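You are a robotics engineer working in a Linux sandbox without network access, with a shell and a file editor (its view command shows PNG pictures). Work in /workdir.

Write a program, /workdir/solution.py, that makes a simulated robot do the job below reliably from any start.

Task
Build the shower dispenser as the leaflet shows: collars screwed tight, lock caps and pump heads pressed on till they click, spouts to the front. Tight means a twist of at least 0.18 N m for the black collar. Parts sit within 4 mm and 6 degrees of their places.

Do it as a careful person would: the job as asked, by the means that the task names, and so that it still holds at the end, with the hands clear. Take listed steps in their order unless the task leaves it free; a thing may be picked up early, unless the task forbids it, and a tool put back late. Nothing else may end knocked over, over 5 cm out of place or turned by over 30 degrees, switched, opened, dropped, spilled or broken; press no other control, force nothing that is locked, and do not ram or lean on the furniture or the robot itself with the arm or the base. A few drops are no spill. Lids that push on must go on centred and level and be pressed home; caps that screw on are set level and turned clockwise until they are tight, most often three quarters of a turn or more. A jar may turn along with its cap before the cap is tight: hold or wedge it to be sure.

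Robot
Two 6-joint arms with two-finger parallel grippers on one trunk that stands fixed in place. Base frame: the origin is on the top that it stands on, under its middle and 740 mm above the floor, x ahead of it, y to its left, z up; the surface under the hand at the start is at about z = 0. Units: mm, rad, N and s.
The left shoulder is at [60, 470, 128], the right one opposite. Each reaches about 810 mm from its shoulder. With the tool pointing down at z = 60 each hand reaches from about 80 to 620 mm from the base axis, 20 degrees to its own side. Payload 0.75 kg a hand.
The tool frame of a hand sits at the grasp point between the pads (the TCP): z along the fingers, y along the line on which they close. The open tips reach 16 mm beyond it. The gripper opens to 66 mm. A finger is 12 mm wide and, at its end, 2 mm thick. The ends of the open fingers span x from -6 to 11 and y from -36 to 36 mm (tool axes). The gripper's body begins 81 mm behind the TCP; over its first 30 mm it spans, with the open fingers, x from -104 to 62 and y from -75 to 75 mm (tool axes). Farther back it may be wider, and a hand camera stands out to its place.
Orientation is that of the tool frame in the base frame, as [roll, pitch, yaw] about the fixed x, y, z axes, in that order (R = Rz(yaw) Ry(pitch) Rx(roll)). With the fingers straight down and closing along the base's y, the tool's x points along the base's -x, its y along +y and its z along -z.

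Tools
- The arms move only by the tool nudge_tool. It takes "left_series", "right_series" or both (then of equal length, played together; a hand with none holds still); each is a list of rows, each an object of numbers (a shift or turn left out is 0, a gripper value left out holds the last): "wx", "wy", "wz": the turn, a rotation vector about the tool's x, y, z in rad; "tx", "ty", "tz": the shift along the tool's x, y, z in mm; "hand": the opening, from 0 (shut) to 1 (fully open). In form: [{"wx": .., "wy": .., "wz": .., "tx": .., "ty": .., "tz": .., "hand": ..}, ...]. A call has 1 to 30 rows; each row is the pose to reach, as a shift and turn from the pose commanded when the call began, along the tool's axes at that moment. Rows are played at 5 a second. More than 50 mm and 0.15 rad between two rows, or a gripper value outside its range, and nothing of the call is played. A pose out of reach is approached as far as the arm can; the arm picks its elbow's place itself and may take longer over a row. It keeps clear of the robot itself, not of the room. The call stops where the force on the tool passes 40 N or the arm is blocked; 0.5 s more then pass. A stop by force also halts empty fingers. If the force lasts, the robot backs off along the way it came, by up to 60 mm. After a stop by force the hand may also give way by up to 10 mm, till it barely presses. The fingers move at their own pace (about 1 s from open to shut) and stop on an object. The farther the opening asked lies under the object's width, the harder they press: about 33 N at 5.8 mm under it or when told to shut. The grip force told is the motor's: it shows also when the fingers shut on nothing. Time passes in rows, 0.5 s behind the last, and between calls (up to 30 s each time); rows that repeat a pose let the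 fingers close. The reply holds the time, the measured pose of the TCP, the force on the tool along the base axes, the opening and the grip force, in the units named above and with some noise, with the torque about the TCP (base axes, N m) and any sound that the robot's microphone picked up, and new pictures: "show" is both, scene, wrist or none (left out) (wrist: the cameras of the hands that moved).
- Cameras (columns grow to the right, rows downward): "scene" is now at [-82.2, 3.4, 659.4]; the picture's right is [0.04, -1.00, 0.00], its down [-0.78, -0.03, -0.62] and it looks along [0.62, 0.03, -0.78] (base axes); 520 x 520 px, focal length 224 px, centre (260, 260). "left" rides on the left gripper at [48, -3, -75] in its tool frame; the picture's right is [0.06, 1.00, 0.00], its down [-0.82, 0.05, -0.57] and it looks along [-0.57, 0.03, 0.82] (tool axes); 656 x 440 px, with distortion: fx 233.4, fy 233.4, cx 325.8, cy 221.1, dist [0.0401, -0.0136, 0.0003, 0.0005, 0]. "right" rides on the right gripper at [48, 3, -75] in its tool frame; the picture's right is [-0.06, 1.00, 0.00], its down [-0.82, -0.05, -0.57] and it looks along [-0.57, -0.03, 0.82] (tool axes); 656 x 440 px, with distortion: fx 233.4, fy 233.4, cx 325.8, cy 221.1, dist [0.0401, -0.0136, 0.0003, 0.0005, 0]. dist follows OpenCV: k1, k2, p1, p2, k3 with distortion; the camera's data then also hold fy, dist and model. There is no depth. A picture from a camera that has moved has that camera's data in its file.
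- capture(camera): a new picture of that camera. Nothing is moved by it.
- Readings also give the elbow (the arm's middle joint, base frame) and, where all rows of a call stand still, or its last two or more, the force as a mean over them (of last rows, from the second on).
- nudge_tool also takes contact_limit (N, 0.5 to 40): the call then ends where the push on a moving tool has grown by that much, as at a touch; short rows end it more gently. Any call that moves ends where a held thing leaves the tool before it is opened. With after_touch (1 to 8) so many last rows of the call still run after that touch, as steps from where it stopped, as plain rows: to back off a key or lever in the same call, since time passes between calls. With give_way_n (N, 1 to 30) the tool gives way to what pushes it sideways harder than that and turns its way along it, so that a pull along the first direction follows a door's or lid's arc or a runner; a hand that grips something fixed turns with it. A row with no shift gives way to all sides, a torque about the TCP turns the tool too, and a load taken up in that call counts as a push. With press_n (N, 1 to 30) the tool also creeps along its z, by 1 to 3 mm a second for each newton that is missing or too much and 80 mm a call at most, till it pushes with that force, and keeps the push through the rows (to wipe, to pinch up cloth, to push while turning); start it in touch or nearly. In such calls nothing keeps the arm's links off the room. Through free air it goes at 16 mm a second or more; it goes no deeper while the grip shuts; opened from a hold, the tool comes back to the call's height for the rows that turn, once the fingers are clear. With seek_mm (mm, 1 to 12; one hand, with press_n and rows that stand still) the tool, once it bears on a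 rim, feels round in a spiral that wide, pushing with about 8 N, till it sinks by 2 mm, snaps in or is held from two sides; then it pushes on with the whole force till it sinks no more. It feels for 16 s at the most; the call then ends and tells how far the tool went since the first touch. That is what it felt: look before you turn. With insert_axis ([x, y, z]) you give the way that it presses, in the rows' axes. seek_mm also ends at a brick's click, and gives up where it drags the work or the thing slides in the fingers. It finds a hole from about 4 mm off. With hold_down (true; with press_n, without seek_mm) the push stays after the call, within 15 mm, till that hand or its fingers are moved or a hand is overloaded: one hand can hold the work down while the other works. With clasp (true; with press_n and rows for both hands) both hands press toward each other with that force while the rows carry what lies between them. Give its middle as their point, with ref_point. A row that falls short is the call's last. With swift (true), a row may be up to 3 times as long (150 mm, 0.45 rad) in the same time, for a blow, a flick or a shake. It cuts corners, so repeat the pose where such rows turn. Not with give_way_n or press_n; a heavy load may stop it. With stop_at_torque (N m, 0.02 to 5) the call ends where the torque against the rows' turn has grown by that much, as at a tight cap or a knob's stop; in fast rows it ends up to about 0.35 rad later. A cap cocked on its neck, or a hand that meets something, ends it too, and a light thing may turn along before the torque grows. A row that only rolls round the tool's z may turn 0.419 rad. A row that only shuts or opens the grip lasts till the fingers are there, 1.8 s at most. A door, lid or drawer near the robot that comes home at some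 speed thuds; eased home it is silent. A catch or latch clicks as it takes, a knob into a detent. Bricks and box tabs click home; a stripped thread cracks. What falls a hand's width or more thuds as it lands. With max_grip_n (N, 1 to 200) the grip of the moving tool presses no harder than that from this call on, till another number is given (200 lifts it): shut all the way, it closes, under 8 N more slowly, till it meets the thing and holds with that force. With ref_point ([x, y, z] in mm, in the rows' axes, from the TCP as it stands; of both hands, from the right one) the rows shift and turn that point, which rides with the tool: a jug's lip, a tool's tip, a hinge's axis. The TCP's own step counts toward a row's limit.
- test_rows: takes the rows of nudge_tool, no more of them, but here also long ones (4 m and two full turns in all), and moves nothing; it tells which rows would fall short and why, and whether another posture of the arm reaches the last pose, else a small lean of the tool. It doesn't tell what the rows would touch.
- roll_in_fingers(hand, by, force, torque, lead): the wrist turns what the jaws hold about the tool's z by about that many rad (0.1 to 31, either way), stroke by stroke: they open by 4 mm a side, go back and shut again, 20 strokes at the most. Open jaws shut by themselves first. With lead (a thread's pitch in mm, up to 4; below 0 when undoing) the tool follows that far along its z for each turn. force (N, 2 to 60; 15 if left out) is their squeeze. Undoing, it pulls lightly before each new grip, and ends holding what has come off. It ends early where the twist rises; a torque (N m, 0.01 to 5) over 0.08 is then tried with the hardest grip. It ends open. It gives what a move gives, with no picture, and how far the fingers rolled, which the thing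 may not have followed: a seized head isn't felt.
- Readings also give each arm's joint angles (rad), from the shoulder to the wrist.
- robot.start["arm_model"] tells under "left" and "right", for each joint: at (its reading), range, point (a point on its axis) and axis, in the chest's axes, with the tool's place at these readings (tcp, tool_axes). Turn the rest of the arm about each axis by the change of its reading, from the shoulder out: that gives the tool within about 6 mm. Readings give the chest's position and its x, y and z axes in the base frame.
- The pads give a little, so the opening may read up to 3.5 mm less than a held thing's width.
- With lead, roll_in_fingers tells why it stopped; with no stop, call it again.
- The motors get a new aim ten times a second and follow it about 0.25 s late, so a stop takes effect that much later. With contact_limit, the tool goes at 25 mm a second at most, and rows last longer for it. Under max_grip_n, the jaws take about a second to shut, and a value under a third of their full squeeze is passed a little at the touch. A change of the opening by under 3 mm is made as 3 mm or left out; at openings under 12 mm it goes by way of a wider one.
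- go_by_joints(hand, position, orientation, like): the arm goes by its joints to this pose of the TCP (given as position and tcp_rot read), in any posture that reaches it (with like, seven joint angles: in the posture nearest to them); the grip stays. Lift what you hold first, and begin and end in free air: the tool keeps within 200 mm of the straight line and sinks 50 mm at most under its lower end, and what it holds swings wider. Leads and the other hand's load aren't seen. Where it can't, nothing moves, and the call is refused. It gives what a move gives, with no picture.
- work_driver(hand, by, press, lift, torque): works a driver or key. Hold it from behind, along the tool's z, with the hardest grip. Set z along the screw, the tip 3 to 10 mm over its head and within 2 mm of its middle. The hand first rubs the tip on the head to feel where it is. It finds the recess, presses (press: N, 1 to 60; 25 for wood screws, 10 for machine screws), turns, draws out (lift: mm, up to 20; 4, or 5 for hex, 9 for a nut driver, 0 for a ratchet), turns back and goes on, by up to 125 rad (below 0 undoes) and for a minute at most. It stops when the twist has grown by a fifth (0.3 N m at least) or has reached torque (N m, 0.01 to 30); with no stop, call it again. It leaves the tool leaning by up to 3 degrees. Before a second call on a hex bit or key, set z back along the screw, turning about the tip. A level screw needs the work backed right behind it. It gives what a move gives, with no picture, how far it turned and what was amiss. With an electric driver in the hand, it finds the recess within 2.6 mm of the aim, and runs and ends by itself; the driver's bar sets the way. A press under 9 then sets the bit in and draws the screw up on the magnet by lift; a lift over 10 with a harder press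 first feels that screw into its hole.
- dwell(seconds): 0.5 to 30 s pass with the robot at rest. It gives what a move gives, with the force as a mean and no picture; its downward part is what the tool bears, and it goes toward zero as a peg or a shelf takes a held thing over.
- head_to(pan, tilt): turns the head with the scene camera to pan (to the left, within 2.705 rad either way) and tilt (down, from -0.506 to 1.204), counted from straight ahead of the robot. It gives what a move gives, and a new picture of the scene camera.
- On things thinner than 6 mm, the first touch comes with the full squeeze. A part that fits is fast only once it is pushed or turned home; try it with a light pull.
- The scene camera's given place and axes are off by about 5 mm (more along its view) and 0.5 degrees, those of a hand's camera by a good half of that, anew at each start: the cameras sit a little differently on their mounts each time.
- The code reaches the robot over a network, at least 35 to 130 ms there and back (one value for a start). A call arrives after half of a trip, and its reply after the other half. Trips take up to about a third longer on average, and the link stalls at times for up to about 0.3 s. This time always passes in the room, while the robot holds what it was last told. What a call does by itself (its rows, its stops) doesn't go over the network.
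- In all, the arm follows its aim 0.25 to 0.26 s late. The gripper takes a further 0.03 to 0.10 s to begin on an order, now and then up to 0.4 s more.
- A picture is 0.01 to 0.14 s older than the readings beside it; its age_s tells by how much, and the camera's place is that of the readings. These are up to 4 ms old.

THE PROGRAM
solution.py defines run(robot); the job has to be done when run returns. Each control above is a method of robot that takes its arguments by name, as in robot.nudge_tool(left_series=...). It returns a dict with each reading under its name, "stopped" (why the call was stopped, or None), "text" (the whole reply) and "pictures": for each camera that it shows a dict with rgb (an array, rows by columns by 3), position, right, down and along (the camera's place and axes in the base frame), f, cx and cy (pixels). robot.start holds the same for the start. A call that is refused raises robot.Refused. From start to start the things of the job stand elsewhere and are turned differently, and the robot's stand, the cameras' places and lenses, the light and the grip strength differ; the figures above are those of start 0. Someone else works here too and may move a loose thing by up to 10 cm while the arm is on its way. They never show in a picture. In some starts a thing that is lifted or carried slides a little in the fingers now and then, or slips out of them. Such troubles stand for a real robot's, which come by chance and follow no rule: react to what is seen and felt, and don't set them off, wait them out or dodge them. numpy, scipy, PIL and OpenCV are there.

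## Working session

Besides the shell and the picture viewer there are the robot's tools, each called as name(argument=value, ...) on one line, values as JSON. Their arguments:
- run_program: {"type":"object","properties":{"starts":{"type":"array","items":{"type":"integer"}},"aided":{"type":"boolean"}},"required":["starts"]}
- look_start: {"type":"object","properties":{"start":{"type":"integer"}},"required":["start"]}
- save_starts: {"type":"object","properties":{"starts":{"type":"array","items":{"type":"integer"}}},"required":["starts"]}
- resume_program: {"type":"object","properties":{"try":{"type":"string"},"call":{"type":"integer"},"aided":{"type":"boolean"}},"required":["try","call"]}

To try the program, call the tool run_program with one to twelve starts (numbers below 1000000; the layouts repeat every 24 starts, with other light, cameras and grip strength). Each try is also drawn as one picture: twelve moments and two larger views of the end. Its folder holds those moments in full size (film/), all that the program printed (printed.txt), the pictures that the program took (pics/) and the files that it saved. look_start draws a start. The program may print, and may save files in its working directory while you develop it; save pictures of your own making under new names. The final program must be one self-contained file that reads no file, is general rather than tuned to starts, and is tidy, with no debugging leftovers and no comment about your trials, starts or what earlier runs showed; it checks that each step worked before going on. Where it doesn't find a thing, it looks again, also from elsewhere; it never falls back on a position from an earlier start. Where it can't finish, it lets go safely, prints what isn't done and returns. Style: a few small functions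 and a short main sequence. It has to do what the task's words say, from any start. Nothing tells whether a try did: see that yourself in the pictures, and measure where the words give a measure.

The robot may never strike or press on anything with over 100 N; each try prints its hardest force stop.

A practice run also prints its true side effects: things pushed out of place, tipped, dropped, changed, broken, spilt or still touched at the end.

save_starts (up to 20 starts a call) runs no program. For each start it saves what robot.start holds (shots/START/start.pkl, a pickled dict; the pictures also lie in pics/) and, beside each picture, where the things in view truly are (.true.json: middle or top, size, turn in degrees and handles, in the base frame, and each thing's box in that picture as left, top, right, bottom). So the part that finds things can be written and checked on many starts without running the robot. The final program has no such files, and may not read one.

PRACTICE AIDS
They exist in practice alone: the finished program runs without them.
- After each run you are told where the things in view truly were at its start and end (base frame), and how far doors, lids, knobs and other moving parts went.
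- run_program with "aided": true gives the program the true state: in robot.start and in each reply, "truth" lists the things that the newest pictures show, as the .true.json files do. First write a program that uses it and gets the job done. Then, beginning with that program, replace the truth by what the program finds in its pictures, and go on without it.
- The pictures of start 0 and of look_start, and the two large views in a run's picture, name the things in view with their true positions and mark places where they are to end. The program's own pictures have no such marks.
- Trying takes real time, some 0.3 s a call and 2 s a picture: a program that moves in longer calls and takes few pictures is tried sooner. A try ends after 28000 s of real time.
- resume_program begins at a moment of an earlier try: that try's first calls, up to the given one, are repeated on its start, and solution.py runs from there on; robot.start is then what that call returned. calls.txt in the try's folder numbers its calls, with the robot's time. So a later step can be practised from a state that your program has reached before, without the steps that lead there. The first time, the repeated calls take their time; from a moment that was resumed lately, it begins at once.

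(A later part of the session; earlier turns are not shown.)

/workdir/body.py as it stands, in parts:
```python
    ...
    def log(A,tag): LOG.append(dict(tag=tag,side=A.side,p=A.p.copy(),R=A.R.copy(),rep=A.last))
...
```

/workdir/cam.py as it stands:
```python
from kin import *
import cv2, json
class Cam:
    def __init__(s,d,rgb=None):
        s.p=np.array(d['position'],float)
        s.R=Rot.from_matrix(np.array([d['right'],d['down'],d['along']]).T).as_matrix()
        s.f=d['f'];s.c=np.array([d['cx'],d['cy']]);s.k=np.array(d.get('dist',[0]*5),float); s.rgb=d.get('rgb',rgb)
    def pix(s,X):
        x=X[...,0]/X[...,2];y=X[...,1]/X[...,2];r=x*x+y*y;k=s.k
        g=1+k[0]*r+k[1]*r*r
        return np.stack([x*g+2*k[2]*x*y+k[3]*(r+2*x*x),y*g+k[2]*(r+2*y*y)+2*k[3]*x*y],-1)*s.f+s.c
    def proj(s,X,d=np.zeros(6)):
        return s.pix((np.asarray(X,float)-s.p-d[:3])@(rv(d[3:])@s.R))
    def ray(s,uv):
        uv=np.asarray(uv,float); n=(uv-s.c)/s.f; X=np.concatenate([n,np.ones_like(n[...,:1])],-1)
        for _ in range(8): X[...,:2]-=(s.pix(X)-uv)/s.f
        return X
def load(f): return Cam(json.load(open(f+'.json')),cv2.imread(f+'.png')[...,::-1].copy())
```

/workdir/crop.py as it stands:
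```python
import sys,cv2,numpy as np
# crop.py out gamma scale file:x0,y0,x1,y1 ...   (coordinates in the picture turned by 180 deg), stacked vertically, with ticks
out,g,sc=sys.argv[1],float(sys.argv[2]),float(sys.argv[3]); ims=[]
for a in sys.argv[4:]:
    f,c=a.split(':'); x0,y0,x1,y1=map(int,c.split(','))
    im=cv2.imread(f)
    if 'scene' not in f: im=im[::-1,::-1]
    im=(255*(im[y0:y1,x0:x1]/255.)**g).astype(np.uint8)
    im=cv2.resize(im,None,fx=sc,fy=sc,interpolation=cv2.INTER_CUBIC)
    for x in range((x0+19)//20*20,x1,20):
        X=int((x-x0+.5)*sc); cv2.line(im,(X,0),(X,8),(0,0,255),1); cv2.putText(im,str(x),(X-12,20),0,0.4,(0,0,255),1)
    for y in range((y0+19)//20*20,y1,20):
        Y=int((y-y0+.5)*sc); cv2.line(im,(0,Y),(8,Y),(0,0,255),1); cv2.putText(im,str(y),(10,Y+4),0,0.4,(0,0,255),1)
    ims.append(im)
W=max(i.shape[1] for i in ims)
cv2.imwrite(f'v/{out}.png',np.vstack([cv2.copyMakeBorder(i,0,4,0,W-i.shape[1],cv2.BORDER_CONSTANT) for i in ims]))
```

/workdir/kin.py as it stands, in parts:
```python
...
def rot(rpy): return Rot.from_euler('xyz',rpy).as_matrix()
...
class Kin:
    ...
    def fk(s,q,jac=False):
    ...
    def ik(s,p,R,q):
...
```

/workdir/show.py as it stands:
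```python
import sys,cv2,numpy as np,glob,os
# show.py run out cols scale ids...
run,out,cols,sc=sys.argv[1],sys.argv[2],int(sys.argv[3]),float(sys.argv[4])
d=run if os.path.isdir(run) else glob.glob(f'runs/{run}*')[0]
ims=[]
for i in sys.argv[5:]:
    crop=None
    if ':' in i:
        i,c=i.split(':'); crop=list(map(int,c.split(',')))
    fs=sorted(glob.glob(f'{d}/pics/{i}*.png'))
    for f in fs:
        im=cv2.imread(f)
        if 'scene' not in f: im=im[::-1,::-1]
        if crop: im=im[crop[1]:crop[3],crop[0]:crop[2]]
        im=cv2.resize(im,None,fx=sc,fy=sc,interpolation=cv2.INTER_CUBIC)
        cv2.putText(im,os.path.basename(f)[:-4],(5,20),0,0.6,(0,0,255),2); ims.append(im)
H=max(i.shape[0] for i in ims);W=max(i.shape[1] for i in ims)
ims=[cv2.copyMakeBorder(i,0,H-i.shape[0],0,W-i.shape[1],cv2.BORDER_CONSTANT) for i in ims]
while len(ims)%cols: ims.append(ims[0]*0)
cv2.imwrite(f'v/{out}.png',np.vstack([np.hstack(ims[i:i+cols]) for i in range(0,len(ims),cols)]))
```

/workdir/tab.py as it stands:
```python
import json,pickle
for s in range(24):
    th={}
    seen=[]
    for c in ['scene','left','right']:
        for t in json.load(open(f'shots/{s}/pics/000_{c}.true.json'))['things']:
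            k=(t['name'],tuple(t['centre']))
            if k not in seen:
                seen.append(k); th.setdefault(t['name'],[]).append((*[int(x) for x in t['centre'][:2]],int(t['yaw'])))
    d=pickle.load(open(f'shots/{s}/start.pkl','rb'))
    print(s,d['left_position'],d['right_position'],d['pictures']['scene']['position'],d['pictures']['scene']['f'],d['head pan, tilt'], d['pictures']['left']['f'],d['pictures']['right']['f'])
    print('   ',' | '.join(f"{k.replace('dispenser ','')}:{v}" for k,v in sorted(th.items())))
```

```bash
cd /workdir && python3 tab.py; python3 - <<'E'
import pickle,numpy as np
from kin import *
for s in (0,6,18):
    L=pickle.load(open(f'runs/006_start{s}/log.pkl','rb'))
    st=L[0]['rep'];K=Kin(st,'right')
    for e in L:
        if e['tag'] in('touch','press5','press10','press15','press20','press0','cl','press_n'):
            r=e['rep'];qm=np.array(r['right_joint angles'])[J];qc=K.ik(e['p'],e['R'],qm)
            print(s,e['tag'],r['right_position'],r['right_force'],(qc-qm)*1000,(r['stopped'] or '')[:300])
E
```

```text
0 [332.5, 123.3, 257.2] [312.2, -167.6, 258.2] [-82.2   3.4 659.4] 223.9 [0.044, 0.899] 233.4 233.4
    black collar:[(349, -251, -113), (343, -327, -87), (331, -413, -141)] | dip tube pump:[(434, -244, -90), (434, -300, -90), (434, -356, -90)] | green bottle:[(473, 272, -88)] | green name plate:[(319, 238, -90)] | lock bar:[(239, 291, -92)] | orange bottle:[(445, -16, -125)] | orange name plate:[(319, 362, -90)] | pump head:[(146, -110, -54), (161, -169, -74), (127, -353, -145)] | purple bottle:[(465, 151, -81)] | purple name plate:[(319, 300, -90)]
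1 [303.3, 184.0, 257.9] [286.1, -43.2, 256.2] [-96.4   9.2 644.5] 201.0 [0.145, 1.107] 233.4 233.4
    black collar:[(202, -137, -31), (374, -234, 18), (340, -336, -160)] | dip tube pump:[(434, -194, -90), (434, -250, -90), (434, -306, -90)] | green bottle:[(566, 410, 161)] | green name plate:[(319, 288, -90)] | lock bar:[(239, 340, -90)] | orange bottle:[(472, 196, -82)] | orange name plate:[(319, 412, -90)] | pump head:[(132, -52, -79), (218, -217, -115), (160, -285, 71)] | purple bottle:[(399, 421, 151)] | purple name plate:[(319, 350, -90)]
2 [396.5, 470.5, 253.4] [383.4, -456.0, 258.9] [-84.8 -23.4 660.6] 251.7 [-0.302, 0.883] 233.4 233.4
    black collar:[(366, -416, -60), (366, -473, -81), (350, -567, -67)] | dip tube pump:[(434, -444, -90), (434, -500, -90), (434, -556, -90)] | green bottle:[(429, 227, -21)] | green name plate:[(319, 38, -90)] | lock bar:[(239, 90, -90)] | orange bottle:[(506, 127, 30)] | orange name plate:[(319, 162, -90)] | pump head:[(216, -335, -74), (193, -490, -107), (254, -593, 6)] | purple bottle:[(164, 26, -82)] | purple name plate:[(319, 100, -90)]
3 [315.9, 160.8, 257.4] [345.5, -82.1, 256.2] [-89.    7.2 651.6] 205.9 [0.101, 1.002] 233.4 233.4
    black collar:[(486, -153, 4), (324, -189, -96), (340, -308, -119)] | dip tube pump:[(434, -194, -90), (434, -250, -90), (434, -306, -90)] | green bottle:[(417, 379, 19)] | green name plate:[(319, 288, -90)] | lock bar:[(239, 340, -90)] | orange bottle:[(443, 115, -132)] | orange name plate:[(319, 412, -90)] | pump head:[(151, -83, -85), (213, -199, -127), (148, -314, -78)] | purple bottle:[(397, 485, 142)] | purple name plate:[(319, 350, -90)]
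4 [300.3, 470.5, 323.9] [267.5, -322.5, 326.3] [-91.2 -13.9 650.3] 253.1 [-0.199, 1.021] 233.4 233.4
    black collar:[(361, -350, -92), (340, -453, -89), (311, -524, -88)] | dip tube pump:[(434, -394, -90), (434, -450, -90), (434, -506, -90)] | green bottle:[(151, -8, 54)] | green name plate:[(319, 88, -90)] | lock bar:[(239, 140, -90)] | orange bottle:[(455, -75, -62)] | orange name plate:[(319, 212, -90)] | pump head:[(267, -402, -90), (150, -369, -124), (292, -459, 0)] | purple bottle:[(390, 108, -115)] | purple name plate:[(319, 150, -90)]
5 [299.9, 470.3, 325.9] [346.0, -491.0, 327.8] [-102.8   -1.2  638.9] 250.4 [-0.021, 1.201] 233.4 233.4
    black collar:[(261, -253, -88), (271, -310, -100), (269, -414, -106)] | dip tube pump:[(334, -294, -90), (334, -350, -90), (334, -406, -90)] | green bottle:[(89, -63, -141)] | green name plate:[(219, 188, -90)] | lock bar:[(139, 240, -90)] | orange bottle:[(292, 399, 157)] | orange name plate:[(219, 312, -90)] | pump head:[(188, -294, -51), (37, -273, -103), (193, -429, -94)] | purple bottle:[(292, 229, -68)] | purple name plate:[(219, 250, -90)]
6 [345.9, 78.6, 256.0] [341.1, -243.5, 258.3] [-8.200e+01 -1.000e-01  6.596e+02] 223.6 [0.0, 0.895] 233.4 233.4
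    black collar:[(356, -200, -96), (331, -294, 0), (315, -373, -75)] | dip tube pump:[(434, -244, -90), (434, -300, -90), (434, -356, -90)] | green bottle:[(454, 4, 171)] | green name plate:[(319, 238, -90)] | lock bar:[(239, 290, -90)] | orange bottle:[(453, 116, 57)] | orange name plate:[(319, 362, -90)] | pump head:[(197, -264, -88), (131, -197, -134), (177, -369, -58)] | purple bottle:[(428, 344, 121)] | purple name plate:[(319, 300, -90)]
7 [289.9, 204.6, 310.8] [343.8, -87.0, 256.1] [-86.1  11.4 655.4] 201.1 [0.154, 0.949] 233.4 233.4
    black collar:[(256, -136, -62), (352, -182, -73), (379, -354, -77)] | dip tube pump:[(434, -194, -90), (434, -250, -90), (434, -306, -90)] | green bottle:[(535, 378, -57)] | green name plate:[(319, 288, -90)] | lock bar:[(239, 340, -90)] | orange bottle:[(398, 251, -103)] | orange name plate:[(319, 412, -90)] | pump head:[(328, -242, -162), (245, -236, -67), (303, -332, -51)] | purple bottle:[(63, 201, -12)] | purple name plate:[(319, 350, -90)]
8 [306.3, 178.8, 257.8] [335.5, -115.0, 256.6] [-88.7   7.2 646.5] 254.7 [0.103, 1.028] 233.4 233.4
    black collar:[(367, -142, -38), (344, -201, -111), (346, -369, -122)] | dip tube pump:[(434, -194, -90), (434, -250, -90), (434, -306, -90)] | green bottle:[(474, 285, 26)] | green name plate:[(319, 288, -90)] | lock bar:[(236, 340, -91)] | orange bottle:[(438, 200, 131)] | orange name plate:[(319, 412, -90)] | pump head:[(153, -83, -128), (171, -179, -108), (200, -239, 125)] | purple bottle:[(526, 480, -22)] | purple name plate:[(319, 350, -90)]
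9 [341.8, 241.7, 258.4] [341.6, -94.0, 256.4] [-95.2   5.1 643. ] 224.8 [0.079, 1.107] 233.4 233.4
    black collar:[(234, -69, -33), (350, -240, -128), (338, -305, -118)] | dip tube pump:[(434, -194, -90), (434, -250, -90), (434, -306, -90)] | green bottle:[(390, 249, -90)] | green name plate:[(319, 288, -90)] | lock bar:[(239, 340, -90)] | orange bottle:[(479, 242, -152)] | orange name plate:[(319, 412, -90)] | pump head:[(148, -181, -57), (135, -241, -110), (308, -364, -99)] | purple bottle:[(536, 416, 25)] | purple name plate:[(319, 350, -90)]
10 [350.1, 58.6, 256.0] [302.4, -185.1, 258.1] [-95.2  -4.7 645.2] 229.4 [-0.072, 1.096] 233.4 233.4
    black collar:[(320, -359, -58), (377, -365, -96), (341, -440, -117)] | dip tube pump:[(434, -344, -90), (434, -400, -90), (434, -456, -90)] | green bottle:[(480, 370, 90)] | green name plate:[(319, 138, -90)] | lock bar:[(239, 190, -90)] | orange bottle:[(188, -11, 91)] | orange name plate:[(319, 262, -90)] | pump head:[(124, -246, -93), (330, -289, -101), (210, -404, -75)] | purple bottle:[(438, 273, 22)] | purple name plate:[(319, 200, -90)]
11 [320.4, 151.9, 257.6] [322.7, -146.0, 257.8] [-92.5   7.7 648.1] 207.1 [0.113, 1.054] 233.4 233.4
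    black collar:[(371, -159, -80), (341, -221, -90), (374, -350, -66)] | dip tube pump:[(434, -194, -90), (434, -250, -90), (434, -306, -90)] | green bottle:[(507, 218, 86)] | green name plate:[(319, 288, -90)] | lock bar:[(239, 340, -90)] | orange bottle:[(497, 449, 138)] | orange name plate:[(319, 412, -90)] | pump head:[(231, -199, -35), (331, -284, 165), (149, -301, -58)] | purple bottle:[(447, 319, -38)] | purple name plate:[(319, 350, -90)]
12 [306.2, 179.0, 258.2] [347.3, -73.3, 256.0] [-90.9  10.2 650. ] 217.4 [0.147, 1.025] 233.4 233.4
    black collar:[(322, -166, -84), (319, -250, -75), (314, -364, 92)] | dip tube pump:[(434, -194, -90), (434, -250, -90), (434, -306, -90)] | green bottle:[(547, 412, 117)] | green name plate:[(319, 288, -90)] | lock bar:[(239, 340, -90)] | orange bottle:[(346, 492, -115)] | orange name plate:[(319, 412, -90)] | pump head:[(182, -213, -83), (263, -139, -89), (204, -267, -97)] | purple bottle:[(438, 189, -170)] | purple name plate:[(319, 350, -90)]
13 [334.4, 117.3, 257.1] [349.2, -230.9, 258.4] [-88.2  -3.2 652.1] 229.6 [-0.045, 0.995] 233.4 233.4
    black collar:[(345, -301, -84), (338, -379, 108), (345, -479, -171)] | dip tube pump:[(434, -294, -90), (434, -350, -90), (434, -406, -90)] | green bottle:[(446, 400, -45)] | green name plate:[(319, 188, -90)] | lock bar:[(239, 240, -90)] | orange bottle:[(67, 157, 95)] | orange name plate:[(319, 312, -90)] | pump head:[(159, -278, -114), (253, -289, -111), (218, -389, -123)] | purple bottle:[(419, 134, 68)] | purple name plate:[(319, 250, -90)]
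14 [395.9, 469.7, 253.9] [342.8, -350.6, 258.9] [-86.1 -16.1 656.5] 214.2 [-0.215, 0.937] 233.4 233.4
    black collar:[(344, -347, 49), (330, -439, -78), (334, -557, -67)] | dip tube pump:[(434, -394, -90), (434, -450, -90), (434, -506, -90)] | green bottle:[(415, 217, 91)] | green name plate:[(319, 88, -90)] | lock bar:[(239, 140, -90)] | orange bottle:[(545, 219, -134)] | orange name plate:[(319, 212, -90)] | pump head:[(261, -349, 106), (163, -384, 20), (249, -417, -98)] | purple bottle:[(491, -7, -2)] | purple name plate:[(319, 150, -90)]
15 [313.5, 165.9, 300.1] [343.5, -86.9, 256.6] [-83.5   8.5 658.3] 226.7 [0.112, 0.913] 233.4 233.4
    black collar:[(319, -193, -108), (454, -129, -87), (188, -242, -10)] | dip tube pump:[(434, -194, -90), (434, -250, -90), (434, -306, -90)] | green bottle:[(480, 250, 66)] | green name plate:[(319, 288, -90)] | lock bar:[(239, 340, -90)] | orange bottle:[(397, 512, 76)] | orange name plate:[(319, 412, -90)] | pump head:[(137, -103, -119), (351, -289, -116), (155, -330, -123)] | purple bottle:[(415, 391, 162)] | purple name plate:[(319, 350, -90)]
16 [339.7, 100.1, 256.3] [296.3, -195.1, 258.6] [-82.3  -0.9 659.2] 206.6 [-0.012, 0.901] 233.4 233.4
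    black collar:[(314, -281, -96), (368, -348, -86), (355, -420, -113)] | dip tube pump:[(434, -294, -90), (434, -406, -90)] | green bottle:[(441, 230, 79)] | green name plate:[(319, 188, -90)] | lock bar:[(239, 240, -90)] | orange bottle:[(211, -27, 95)] | orange name plate:[(319, 312, -90)] | pump head:[(132, -251, -43), (131, -352, -91), (197, -368, -65)] | purple bottle:[(505, 367, 166)] | purple name plate:[(319, 250, -90)] | red lock cap:[(163, -86, -107)]
17 [321.3, 149.3, 258.3] [345.6, -80.6, 256.4] [-87.   10.1 654.2] 238.0 [0.138, 0.967] 233.4 233.4
    black collar:[(426, -98, -20), (339, -171, -98), (342, -297, 9)] | dip tube pump:[(434, -194, -90), (434, -250, -90), (434, -306, -90)] | green bottle:[(525, 236, 7)] | green name plate:[(319, 288, -90)] | lock bar:[(239, 340, -90)] | orange bottle:[(419, 165, 146)] | orange name plate:[(319, 412, -90)] | pump head:[(194, -62, -91), (212, -239, -83), (181, -316, -64)] | purple bottle:[(548, 439, 61)] | purple name plate:[(319, 350, -90)]
18 [345.6, 80.0, 256.7] [301.5, -185.6, 258.0] [-88.    5.7 652.5] 258.8 [0.08, 0.99] 233.4 233.4
    black collar:[(330, -202, -92), (277, -185, -121), (372, -290, -110)] | dip tube pump:[(434, -244, -90), (434, -300, -90), (434, -356, -90)] | green bottle:[(462, 29, -165)] | green name plate:[(319, 238, -90)] | lock bar:[(239, 290, -90)] | orange bottle:[(406, 335, 146)] | orange name plate:[(319, 362, -90)] | pump head:[(174, -194, -121), (212, -290, -84), (234, -372, -121)] | purple bottle:[(393, 479, 66)] | purple name plate:[(319, 300, -90)]
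19 [320.1, 152.0, 257.7] [319.1, -153.0, 257.2] [-80.9  10.  662. ] 209.2 [0.126, 0.864] 233.4 233.4
    black collar:[(279, -148, -2), (335, -237, -90), (324, -369, -114)] | dip tube pump:[(434, -194, -90), (434, -250, -90), (434, -306, -90)] | green bottle:[(480, 57, 5)] | green name plate:[(319, 288, -90)] | lock bar:[(239, 340, -90)] | orange bottle:[(485, -56, -152)] | orange name plate:[(319, 412, -90)] | pump head:[(201, -183, -78), (266, -255, 101), (199, -337, -62)] | purple bottle:[(529, 428, 159)] | purple name plate:[(319, 350, -90)]
20 [318.8, 155.1, 257.6] [333.0, -121.3, 256.6] [-92.9   8.4 647.6] 234.6 [0.126, 1.059] 233.4 233.4
    black collar:[(367, -210, -105), (336, -266, -85), (348, -343, -65)] | dip tube pump:[(434, -194, -90), (434, -250, -90), (434, -306, -90)] | green bottle:[(470, -31, -26)] | green name plate:[(319, 288, -90)] | lock bar:[(239, 340, -90)] | orange bottle:[(466, 128, -1)] | orange name plate:[(319, 412, -90)] | pump head:[(136, -113, -56), (189, -244, -58), (130, -297, -79)] | purple bottle:[(154, 306, 81)] | purple name plate:[(319, 350, -90)]
21 [337.5, 109.0, 257.0] [322.6, -146.1, 257.7] [-83.2   6.  658.2] 234.8 [0.079, 0.913] 233.4 233.4
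    black collar:[(323, -207, -97), (349, -262, -99), (314, -334, -117)] | dip tube pump:[(434, -194, -90), (434, -250, -90), (434, -306, -90)] | green bottle:[(240, 58, 84)] | green name plate:[(319, 288, -90)] | lock bar:[(239, 340, -90)] | orange bottle:[(389, 245, 6)] | orange name plate:[(319, 412, -90)] | pump head:[(186, -99, -71), (244, -224, -122), (136, -317, 88)] | purple bottle:[(479, 396, 146)] | purple name plate:[(319, 350, -90)]
22 [313.1, 166.6, 286.6] [334.8, -115.8, 257.2] [-95.4   6.6 645.1] 203.9 [0.103, 1.098] 233.4 233.4
    black collar:[(409, -116, -107), (186, -197, 104), (358, -242, -108)] | dip tube pump:[(434, -194, -90), (434, -250, -90), (434, -306, -90)] | green bottle:[(35, 256, 161)] | green name plate:[(319, 288, -90)] | lock bar:[(239, 340, -90)] | orange bottle:[(427, 318, 124)] | orange name plate:[(319, 412, -90)] | pump head:[(255, -155, -80), (165, -123, -125), (155, -295, -76)] | purple bottle:[(500, 145, 165)] | purple name plate:[(319, 350, -90)]
23 [350.7, 55.6, 255.5] [304.4, -181.2, 258.2] [-87.7  -4.8 652.7] 235.0 [-0.066, 0.988] 233.4 233.4
    black collar:[(415, -230, -67), (361, -348, -107), (326, -460, -71)] | dip tube pump:[(434, -294, -90), (434, -350, -90), (434, -406, -90)] | green bottle:[(386, 193, -172)] | green name plate:[(319, 188, -90)] | lock bar:[(239, 240, -90)] | orange bottle:[(504, 379, -58)] | orange name plate:[(319, 312, -90)] | pump head:[(123, -255, -76), (215, -299, -90), (261, -393, -81)] | purple bottle:[(402, 337, 156)] | purple name plate:[(319, 250, -90)]
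0 touch [180.9, -30.1, 16.9] [-1.0, -7.2, 34.2] [  2.43  32.41   7.95   0.77 -32.16   0.28] 
0 press5 [181.9, -31.9, 17.3] [-1.5, -4.8, 0.5] [  2.43  63.92  21.36   5.77 -36.06   2.28] stopped in row 4 (right hand): the force on the tool passed its limit at 50 N (the readings are from after the stop); the commanded pose is now the measured one
0 press10 [182.0, -30.8, 17.1] [2.9, 8.9, 18.0] [  4.43  92.43  37.76   2.77 -26.96   2.28] 
0 press15 [181.9, -30.8, 17.0] [4.2, 11.7, 27.3] [  4.43 120.95  50.17   2.77 -22.87   2.28] 
0 press20 [182.1, -30.9, 17.2] [-0.2, -4.4, 1.0] [  4.43 151.46  66.57   2.77 -22.77   0.28] stopped in row 3 (right hand): the force on the tool passed its limit at 42 N (the readings are from after the stop); the commanded pose is now the measured one
0 press10 [185.0, -19.5, 37.0] [0.1, 1.9, -4.5] [  4.43 122.43  57.76   2.77 -21.96   0.28] 
0 press0 [188.7, -6.5, 72.0] [0.1, -0.2, -5.1] [  4.43 122.41  51.95   2.77 -18.16   0.28] 
0 touch [189.6, -3.0, 111.9] [2.3, 2.1, 4.4] [  4.43 161.95  69.8    2.75 -19.55   0.32] 
0 press_n [193.8, 13.3, 33.8] [0.6, 2.8, 3.1] [  2.43  11.95  31.8    2.75 168.45   0.32] 
0 cl [180.9, -30.3, 17.0] [-1.0, -4.9, -0.9] [   0.43   80.93   38.74    3.8  -124.47   -2.78] stopped in row 13 (right hand): the force on the tool changed by as much as was asked; the commanded pose now lies on the row's line, as far along as the tool got
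6 touch [180.8, -31.4, 15.6] [-0.3, -9.2, 32.4] [  2.39  34.3    2.41   0.63 -29.53   2.27] 
6 press5 [179.6, -29.6, 15.8] [-1.2, 0.5, -0.7] [ -1.61  64.75  14.76   0.63 -18.44   0.27] stopped in row 4 (right hand): the force on the tool passed its limit at 50 N (the readings are from after the stop); the commanded pose is now the measured one
6 press10 [179.9, -30.6, 15.7] [2.3, 8.8, 14.6] [ -1.61  93.19  30.11   0.64 -20.36   0.27] 
6 press15 [180.0, -30.8, 15.7] [4.7, 17.0, 29.3] [  0.39 125.64  39.46  -1.36 -11.28   2.27] 
6 press20 [179.6, -30.4, 15.6] [1.5, 4.1, 4.9] [  0.39 154.09  55.82  -6.35  -8.2    4.27] stopped in row 4 (right hand): the force on the tool passed its limit at 40 N (the readings are from after the stop); the commanded pose is now the measured one
6 press10 [183.0, -18.6, 37.4] [1.0, 3.1, -4.5] [  2.39 128.19  50.11  -4.36 -10.36   5.27] 
6 press0 [186.6, -5.5, 74.5] [0.2, 5.1, -2.3] [  2.39 134.3   44.41  -6.37  -6.53   4.27] 
6 touch [186.9, -5.1, 109.8] [-0.3, 2.1, 4.8] [  2.39 171.82  50.31  -6.39  -5.94   4.3 ] 
6 press_n [191.4, 11.7, 30.3] [-0.7, -0.2, 2.4] [  2.39  14.82  17.31  -6.39 180.06   5.3 ] 
6 cl [180.6, -31.3, 15.8] [-1.6, -6.8, -0.8] [   0.39   81.86   35.11    3.67 -124.78   -1.8 ] stopped in row 13 (right hand): the force on the tool changed by as much as was asked; the commanded pose now lies on the row's line, as far along as the tool got
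18 touch [180.4, -30.4, 14.2] [-2.3, -8.0, 29.0] [  2.36  26.89   7.65  -1.32 -32.38   5.54] 
18 press5 [179.6, -30.2, 14.5] [-1.4, -3.8, -0.7] [ -1.64  59.36  18.91  -1.33 -23.36   4.54] stopped in row 4 (right hand): the force on the tool passed its limit at 46 N (the readings are from after the stop); the commanded pose is now the measured one
18 press10 [179.7, -30.4, 14.4] [2.2, 10.3, 15.3] [  0.36  87.83  33.18  -1.35 -22.34   5.54] 
18 press15 [179.8, -30.5, 14.4] [1.2, 5.7, 25.7] [  0.36 118.3   47.45  -2.37 -18.32   5.54] 
18 press20 [179.6, -30.5, 14.5] [-1.6, -4.5, -0.5] [  0.36 147.77  62.72  -2.38 -16.3    5.54] stopped in row 3 (right hand): the force on the tool passed its limit at 40 N (the readings are from after the stop); the commanded pose is now the measured one
18 press10 [182.5, -18.5, 35.2] [-1.0, 0.5, -4.8] [  0.36 118.83  57.18  -4.35 -18.34   5.54] 
18 press0 [186.3, -5.5, 70.1] [-0.3, 0.2, -4.3] [  0.36 117.9   52.65  -6.32 -15.38   7.54] 
18 touch [187.9, -3.4, 108.4] [0.6, 3.1, 4.6] [  2.36 157.43  67.51  -6.33 -19.78   7.58] 
18 press_n [191.9, 12.6, 29.9] [0.5, 2.7, 3.4] [  2.36   7.43  31.51  -4.33 168.22   5.58] 
18 cl [180.3, -30.5, 14.0] [-1.1, -5.2, -0.2] [   0.36   77.43   35.41   -2.28 -118.67    0.48] stopped in row 13 (right hand): the force on the tool changed by as much as was asked; the commanded pose now lies on the row's line, as far along as the tool got
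```

```bash
cd /workdir && ls runs/004_start0/pics start0/pics runs/006_start0/pics; python3 - <<'E'
import pickle
d=pickle.load(open('shots/0/start.pkl','rb'))
print(d.keys()); print(d['text'][:3000]); print(d['arm_model'])
E
```

```text
runs/004_start0/pics:
000_left.json
000_left.png
000_right.json
000_right.png
000_scene.json
000_scene.png
001_left.json
001_left.png
001_scene.json
001_scene.png
002_right.json
002_right.png
003_right.json
003_right.png
004_right.json
004_right.png
005_right.json
005_right.png
007_right.json
007_right.png
009_right.json
009_right.png
010_right.json
010_right.png
012_right.json
012_right.png
013_right.json
013_right.png
014_right.json
014_right.png
015_right.json
015_right.png
017_right.json
017_right.png
018_right.json
018_right.png
019_right.json
019_right.png
019_scene.json
019_scene.png
020_left.json
020_left.png
021_left.json
021_left.png
022_left.json
022_left.png
023_left.json
023_left.png
025_left.json
025_left.png

runs/006_start0/pics:
000_left.json
000_left.png
000_right.json
000_right.png
000_scene.json
000_scene.png
087_left.json
087_left.png

start0/pics:
000_left.json
000_left.png
000_right.json
000_right.png
000_scene.json
000_scene.png
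dict_keys(['stopped', 'text', 'time', 'left_position', 'left_tcp_rot', 'left_force', 'left_ft_torque', 'left_width', 'left_grip_force', 'left_joint angles', 'left_elbow', 'right_position', 'right_tcp_rot', 'right_force', 'right_ft_torque', 'right_width', 'right_grip_force', 'right_joint angles', 'right_elbow', 'chest position', 'chest axes', 'head pan, tilt', 'pictures', 'arm_model'])
time: 0.0
left_position: [332.5, 123.3, 257.2]
left_tcp_rot: [3.131, -0.007, -3.141]
left_force: [0.4, 0.7, -1.0]
left_ft_torque: [-0.02, -0.02, 0.0]
left_width: 66.1
left_grip_force: 0.0
left_joint angles: [0.904, 0.318, 0.0, 1.044, 0.0, 1.794, 0.904]
left_elbow: [152.9, 352.0, 393.9]
right_position: [312.2, -167.6, 258.2]
right_tcp_rot: [-3.133, -0.009, -3.14]
right_force: [-0.2, -0.5, -0.2]
right_ft_torque: [0.01, 0.0, 0.01]
right_width: 66.1
right_grip_force: 0.0
right_joint angles: [0.874, 0.134, 0.0, 1.302, 0.002, 1.719, 0.873]
right_elbow: [123.0, -394.0, 417.0]
chest position: [0.1, 0.1, 127.9]
chest axes: [[1.0, 0.0, 0.0], [0.0, 1.0, 0.0], [0.0, 0.0, 1.0]]
head pan, tilt: [0.044, 0.899]
{'left': {'at': [0.90478, 0.31748, 0.0, 1.04388, 0.0007, 1.79333, 0.90338], 'range': [[-3.05433, 3.05433], [-1.81514, 1.22173], [0.0, 0.0], [0.03491, 3.10669], [-3.05433, 3.05433], [-1.8326, 2.19911], [-3.05433, 3.05433]], 'point': [[60.0, 470.0, -48.0], [60.0, 470.0, 0.0], [60.0, 470.0, 0.0], [152.8, 351.9, 266.5], [273.7, 198.1, 308.1], [334.1, 121.2, 328.9], [333.2, 122.2, 224.1]], 'axis': [[0.0, 0.0, -1.0], [0.7862, 0.6179, 0.0], [0.0, 0.0, 0.0], [0.7862, 0.6179, 0.0], [-0.6044, 0.769, -0.208], [0.7863, 0.6178, -0.0007], [0.0086, -0.0099, 0.9999]], 'slides': [False, False, False, False, False, False, False], 'tcp': [332.5, 123.1, 129.1], 'tool_axes': [[-1.0, 0.0006, 0.0078], [0.0006, 1.0, 0.0098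], [-0.0078, 0.0098, -0.9999]]}, 'right': {'at': [0.87511, 0.13387, 0.0, 1.30149, 0.00157, 1.7195, 0.87301], 'range': [[-3.05433, 3.05433], [-1.81514, 1.22173], [0.0, 0.0], [0.03491, 3.10669], [-3.05433, 3.05433], [-1.8326, 2.19911], [-3.05433, 3.05433]], 'point': [[60.0, -470.0, -48.0], [60.0, -470.0, 0.0], [60.0, -470.0, 0.0], [123.5, -394.0, 289.4], [250.5, -241.8, 316.4], [314.0, -165.8, 329.9], [313.0, -166.7, 225.2]], 'axis': [[0.0, 0.0, 1.0], [-0.7677, 0.6409, 0.0], [0.0, 0.0, 0.0], [-0.7677, 0.6409, 0.0], [0.635, 0.7606, 0.1351], [-0.7678, 0.6407, 0.0015], [-0.0096, -0.0092, -0.9999]], 'slides': [False, False, False, False, False, False, False], 'tcp': [312.1, -167.6, 130.2], 'tool_axes': [[-1.0, -0.0015, 0.0088], [-0.0016, 1.0, -0.0092], [-0.0088, -0.0092, -0.9999]]}}
```

View /workdir/start0/pics/000_scene.png

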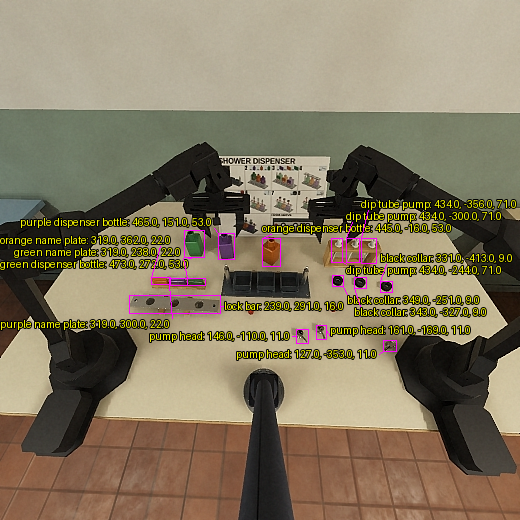

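```bash
cd /workdir && cat > t10.py <<'E'
import pickle,numpy as np
from kin import *
D=[]
for s in (0,6,18):
    L=pickle.load(open(f'runs/006_start{s}/log.pkl','rb'))
    st=L[0]['rep'];K={k:Kin(st,k) for k in('left','right')};prev={}
    for e in L:
        sd=e['side']
        if sd+'_joint angles' not in e['rep']: continue
        r=e['rep'];qm=np.array(r[sd+'_joint angles'])[J];k=K[sd]
        qm=k.ik(np.array(r[sd+'_position']),rot(r[sd+'_tcp_rot']),qm)
        qc=k.ik(e['p'],e['R'],qm);p,R,Jm,A,P=k.fk(qm,True)
        if e['tag'] in('far','near'):
            tau=Jm[:3].T@np.array(r[sd+'_force'])/1000+Jm[3:].T@np.array(r[sd+'_ft_torque'])
            def lev(j,X): return np.cross(A[j],X-P[j])[2]/1000
            D.append(dict(s=s,sd=sd,tag=e['tag'],e=qc-qm,tau=tau,mv=qm-prev[sd],g=[[lev(j,X) if i>=j-1 else 0 for i,X in ((1,P[2]),(3,P[4]),(5,p))] for j in range(6)]))
        prev[sd]=qm
for j in range(6):
    e=np.array([d['e'][j] for d in D]);t=np.array([d['tau'][j] for d in D]);g=np.array([d['g'][j] for d in D]);mv=np.array([d['mv'][j] for d in D])
    near=np.array([d['tag']=='near' for d in D])
    X=np.c_[e,g];c=np.linalg.lstsq(X,t,rcond=None)[0];print(j,'tau~',c,'res',(t-X@c).std().round(3),'tau sd',t.std().round(2))
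    for nm,m in(('near',near&(abs(mv)>.004)),('far',~near&(abs(mv)>.02))):
        X=np.c_[np.sign(mv),np.sign(mv)*np.abs(g[:,1]),g][m];c=np.linalg.lstsq(X,e[m]*1000,rcond=None)[0];print('   ',nm,m.sum(),c,'res',(e[m]*1000-X@c).std().round(2))
    for s in(0,6,18):
        print('      ',end='')
        for sd in('left','right'):
            m=near&(abs(mv)>.004)&np.array([d['s']==s and d['sd']==sd for d in D])
            print('+',(e[m&(mv>0)].mean()*1000).round(1),(e[m&(mv>0)].std()*1000).round(1),'-',(e[m&(mv<0)].mean()*1000).round(1),(e[m&(mv<0)].std()*1000).round(1),end=' | ')
        print()
E
python3 t10.py; python3 crop.py a 0.5 1.6 runs/006_start0/pics/087_left.png:0,0,656,440
```

```text
0 tau~ [-17.08   0.     0.     0.  ] res 0.3 tau sd 0.31
    near 192 [2.77 0.   0.   0.   0.  ] res 2.11
    far 96 [5.06 0.   0.   0.   0.  ] res 3.53
      + 2.0 1.9 - -3.3 1.1 | + 3.1 1.5 - -2.9 1.1 | 
      + 2.8 2.2 - -2.9 2.0 | + 3.5 1.9 - -3.3 2.0 | 
      + 1.7 2.7 - -3.2 2.1 | + 1.8 2.7 - -2.6 2.7 | 
1 tau~ [-10.96  -3.96   3.74  -3.34] res 1.021 tau sd 1.06
    near 190 [ 7.06 27.26 22.2  26.22 16.35] res 2.25
    far 84 [ 17.2   -4.65 -33.86  43.34  -2.14] res 6.51
      + -0.9 2.9 - -32.7 7.1 | + 0.6 2.4 - -35.0 6.6 | 
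      + -0.5 2.9 - -31.3 5.6 | + -1.6 3.2 - -33.1 7.1 | 
      + -0.6 3.0 - -36.1 7.7 | + -0.2 3.8 - -34.5 8.0 | 
2 tau~ [-214.98   -0.      2.85    1.33] res 1.224 tau sd 2.52
    near 190 [  45.79 -130.43   -0.      5.55   14.24] res 3.61
    far 90 [ 191.72 -614.14    0.     67.4   -29.39] res 7.37
      + 0.8 1.9 - -12.2 2.5 | + 0.9 2.5 - -14.8 2.6 | 
      + 2.2 2.8 - -14.0 7.5 | + 0.1 2.1 - -11.8 3.0 | 
      + 1.5 2.3 - -12.8 3.6 | + 2.2 4.7 - -15.0 2.7 | 
3 tau~ [  1.41   0.   -77.54  -0.28] res 0.135 tau sd 0.14
    near 192 [    2.93 -7038.37     0.    6408.51    67.73] res 2.78
    far 49 [     1.66  -4894.76     -0.   -18412.61    254.63] res 3.72
      + 4.0 2.9 - -2.3 2.9 | + 1.9 3.0 - -2.7 2.7 | 
      + 3.4 2.8 - -2.6 2.2 | + 2.9 2.7 - -1.2 2.3 | 
      + 4.7 2.9 - -3.3 3.5 | + 3.8 3.0 - -1.2 4.4 | 
4 tau~ [71.78  0.    0.   -1.64] res 1.461 tau sd 1.53
    near 188 [ 3.41  0.    0.    0.   21.75] res 2.95
    far 90 [ 5.03  0.    0.    0.   63.93] res 5.67
      + 1.3 2.2 - -5.3 2.1 | + 2.1 2.5 - -3.7 1.9 | 
      + 1.1 2.8 - -4.0 3.2 | + 2.4 3.3 - -5.6 3.4 | 
      + 2.8 3.1 - -5.3 2.9 | + 2.7 2.7 - -5.2 3.9 | 
5 tau~ [  -1.4    0.     0.  -128.8] res 0.034 tau sd 0.03
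    near 191 [    3.02     0.       0.       0.   -9989.84] res 3.44
    far 96 [    4.64     0.       0.       0.   52447.79] res 5.1
      + 1.6 3.8 - -3.5 2.9 | + 3.9 2.7 - -3.1 3.0 | 
      + 1.9 3.1 - -1.9 3.2 | + 2.7 3.6 - -3.7 2.8 | 
      + 2.4 3.9 - -4.6 3.4 | + 2.2 4.4 - -4.4 3.1 | 
```

View /workdir/v/a.png

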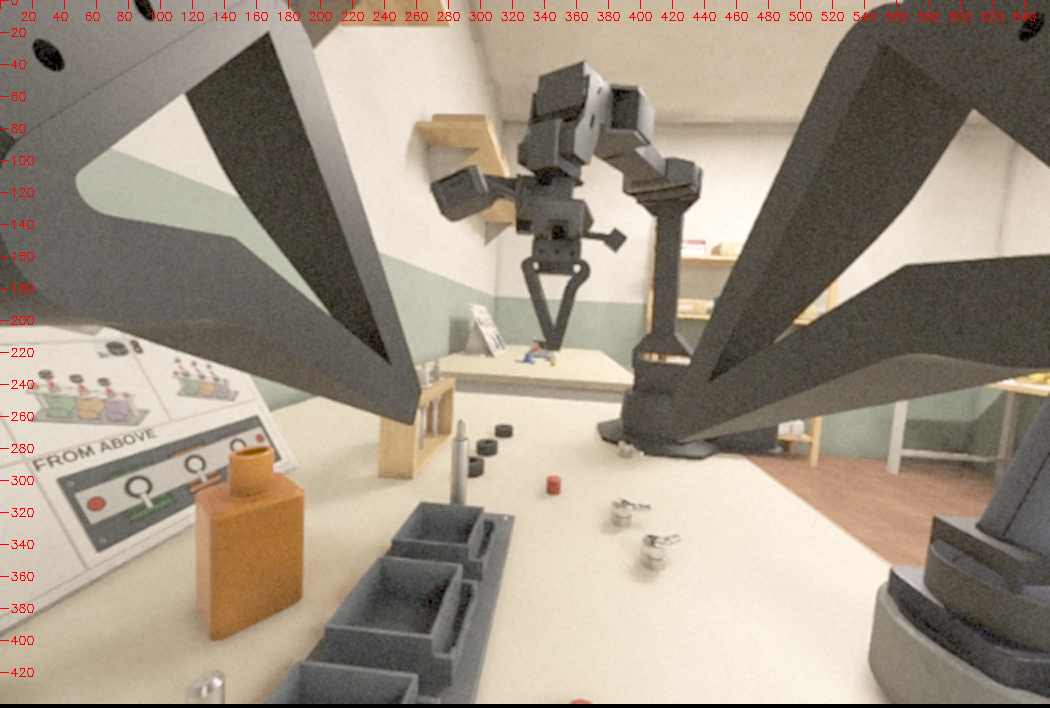

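```bash
cd /workdir && python3 - <<'E'
from cam import *
L=pickle.load(open('runs/006_start0/log.pkl','rb'))
e=[e for e in L if e['tag']=='see'][0];r=e['rep'];c=Cam(r['pictures']['left'])
prev=L[L.index(e)-1]['rep']
p=np.array(prev['right_position']);R=rot(prev['right_tcp_rot'])
out=[]
for nm,u in dict(tip=(345,218),f1=(327,165),f2=(368,167),cam=(385,149),camtip=(392,149),cambot=(385,157),blklow=(282,139),blkleft=(269,117),blktop=(297,103),arm=(322,128),b1=(324,150),b2=(366,140),w1=(325,100),w2=(370,60),top=(362,39)).items():
    d=c.R@c.ray([655-u[0],439-u[1]]);o=R.T@(c.p-p);d=R.T@d;out.append((nm,o-d*o[1]/d[1]))
for n,x in out: print(n,x-out[0][1]+[4,0,16])
E
python3 show.py 004 a 3 0.7 002 003 004 005 007 009 010 012 013 014 015 017
```

```text
tip [ 4.  0. 16.]
f1 [-27.08   0.   -61.23]
f2 [ 33.41   0.   -61.01]
cam [ 56.19   0.   -87.68]
camtip [ 66.22   0.   -88.06]
cambot [ 57.04   0.   -76.35]
blklow [-95.28   0.   -95.62]
blkleft [-115.24    0.   -125.82]
blktop [ -74.85    0.   -146.94]
arm [ -37.      0.   -113.71]
b1 [-32.57   0.   -82.66]
b2 [ 27.91   0.   -99.34]
w1 [ -34.49    0.   -152.56]
w2 [  26.06    0.   -207.56]
top [  13.11    0.   -234.31]
```

View /workdir/v/a.png

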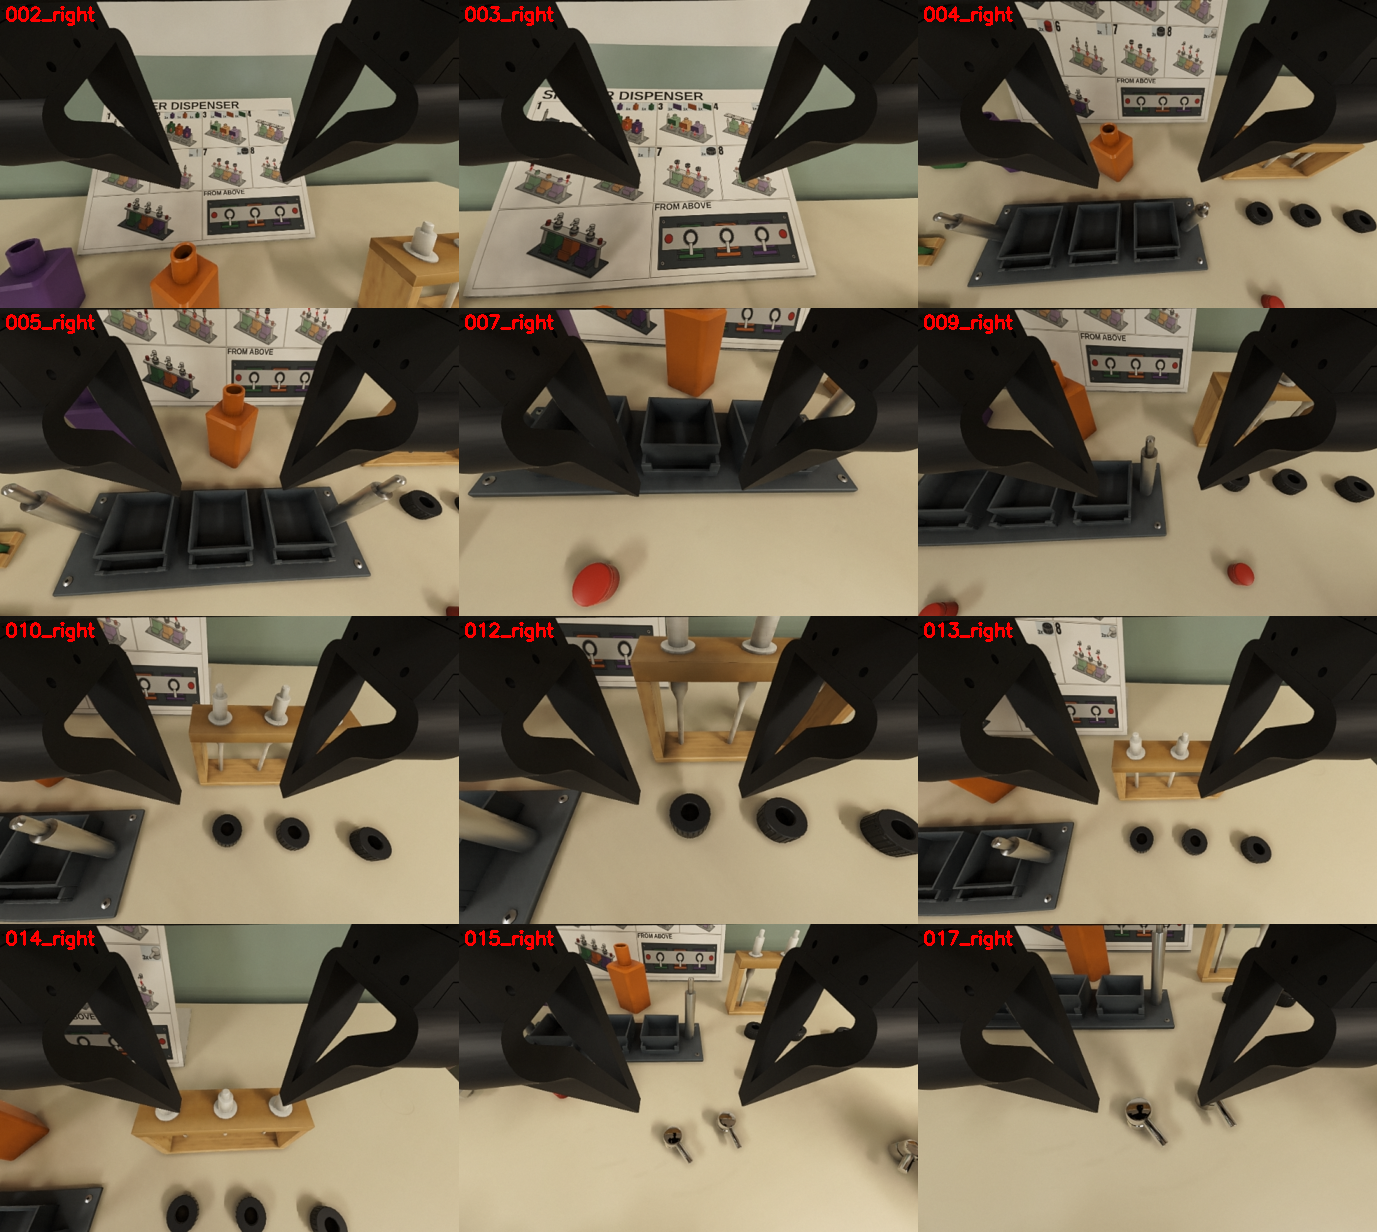

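```bash
cd /workdir && python3 show.py 004 a 2 1 020 021 022 023 025 018; P=runs/004_start0/pics; python3 crop.py b 0.8 4.5 $P/007_right.png:130,330,270,440 $P/012_right.png:230,0,480,130 $P/017_right.png:270,220,470,340
```

```text
(no output)
```

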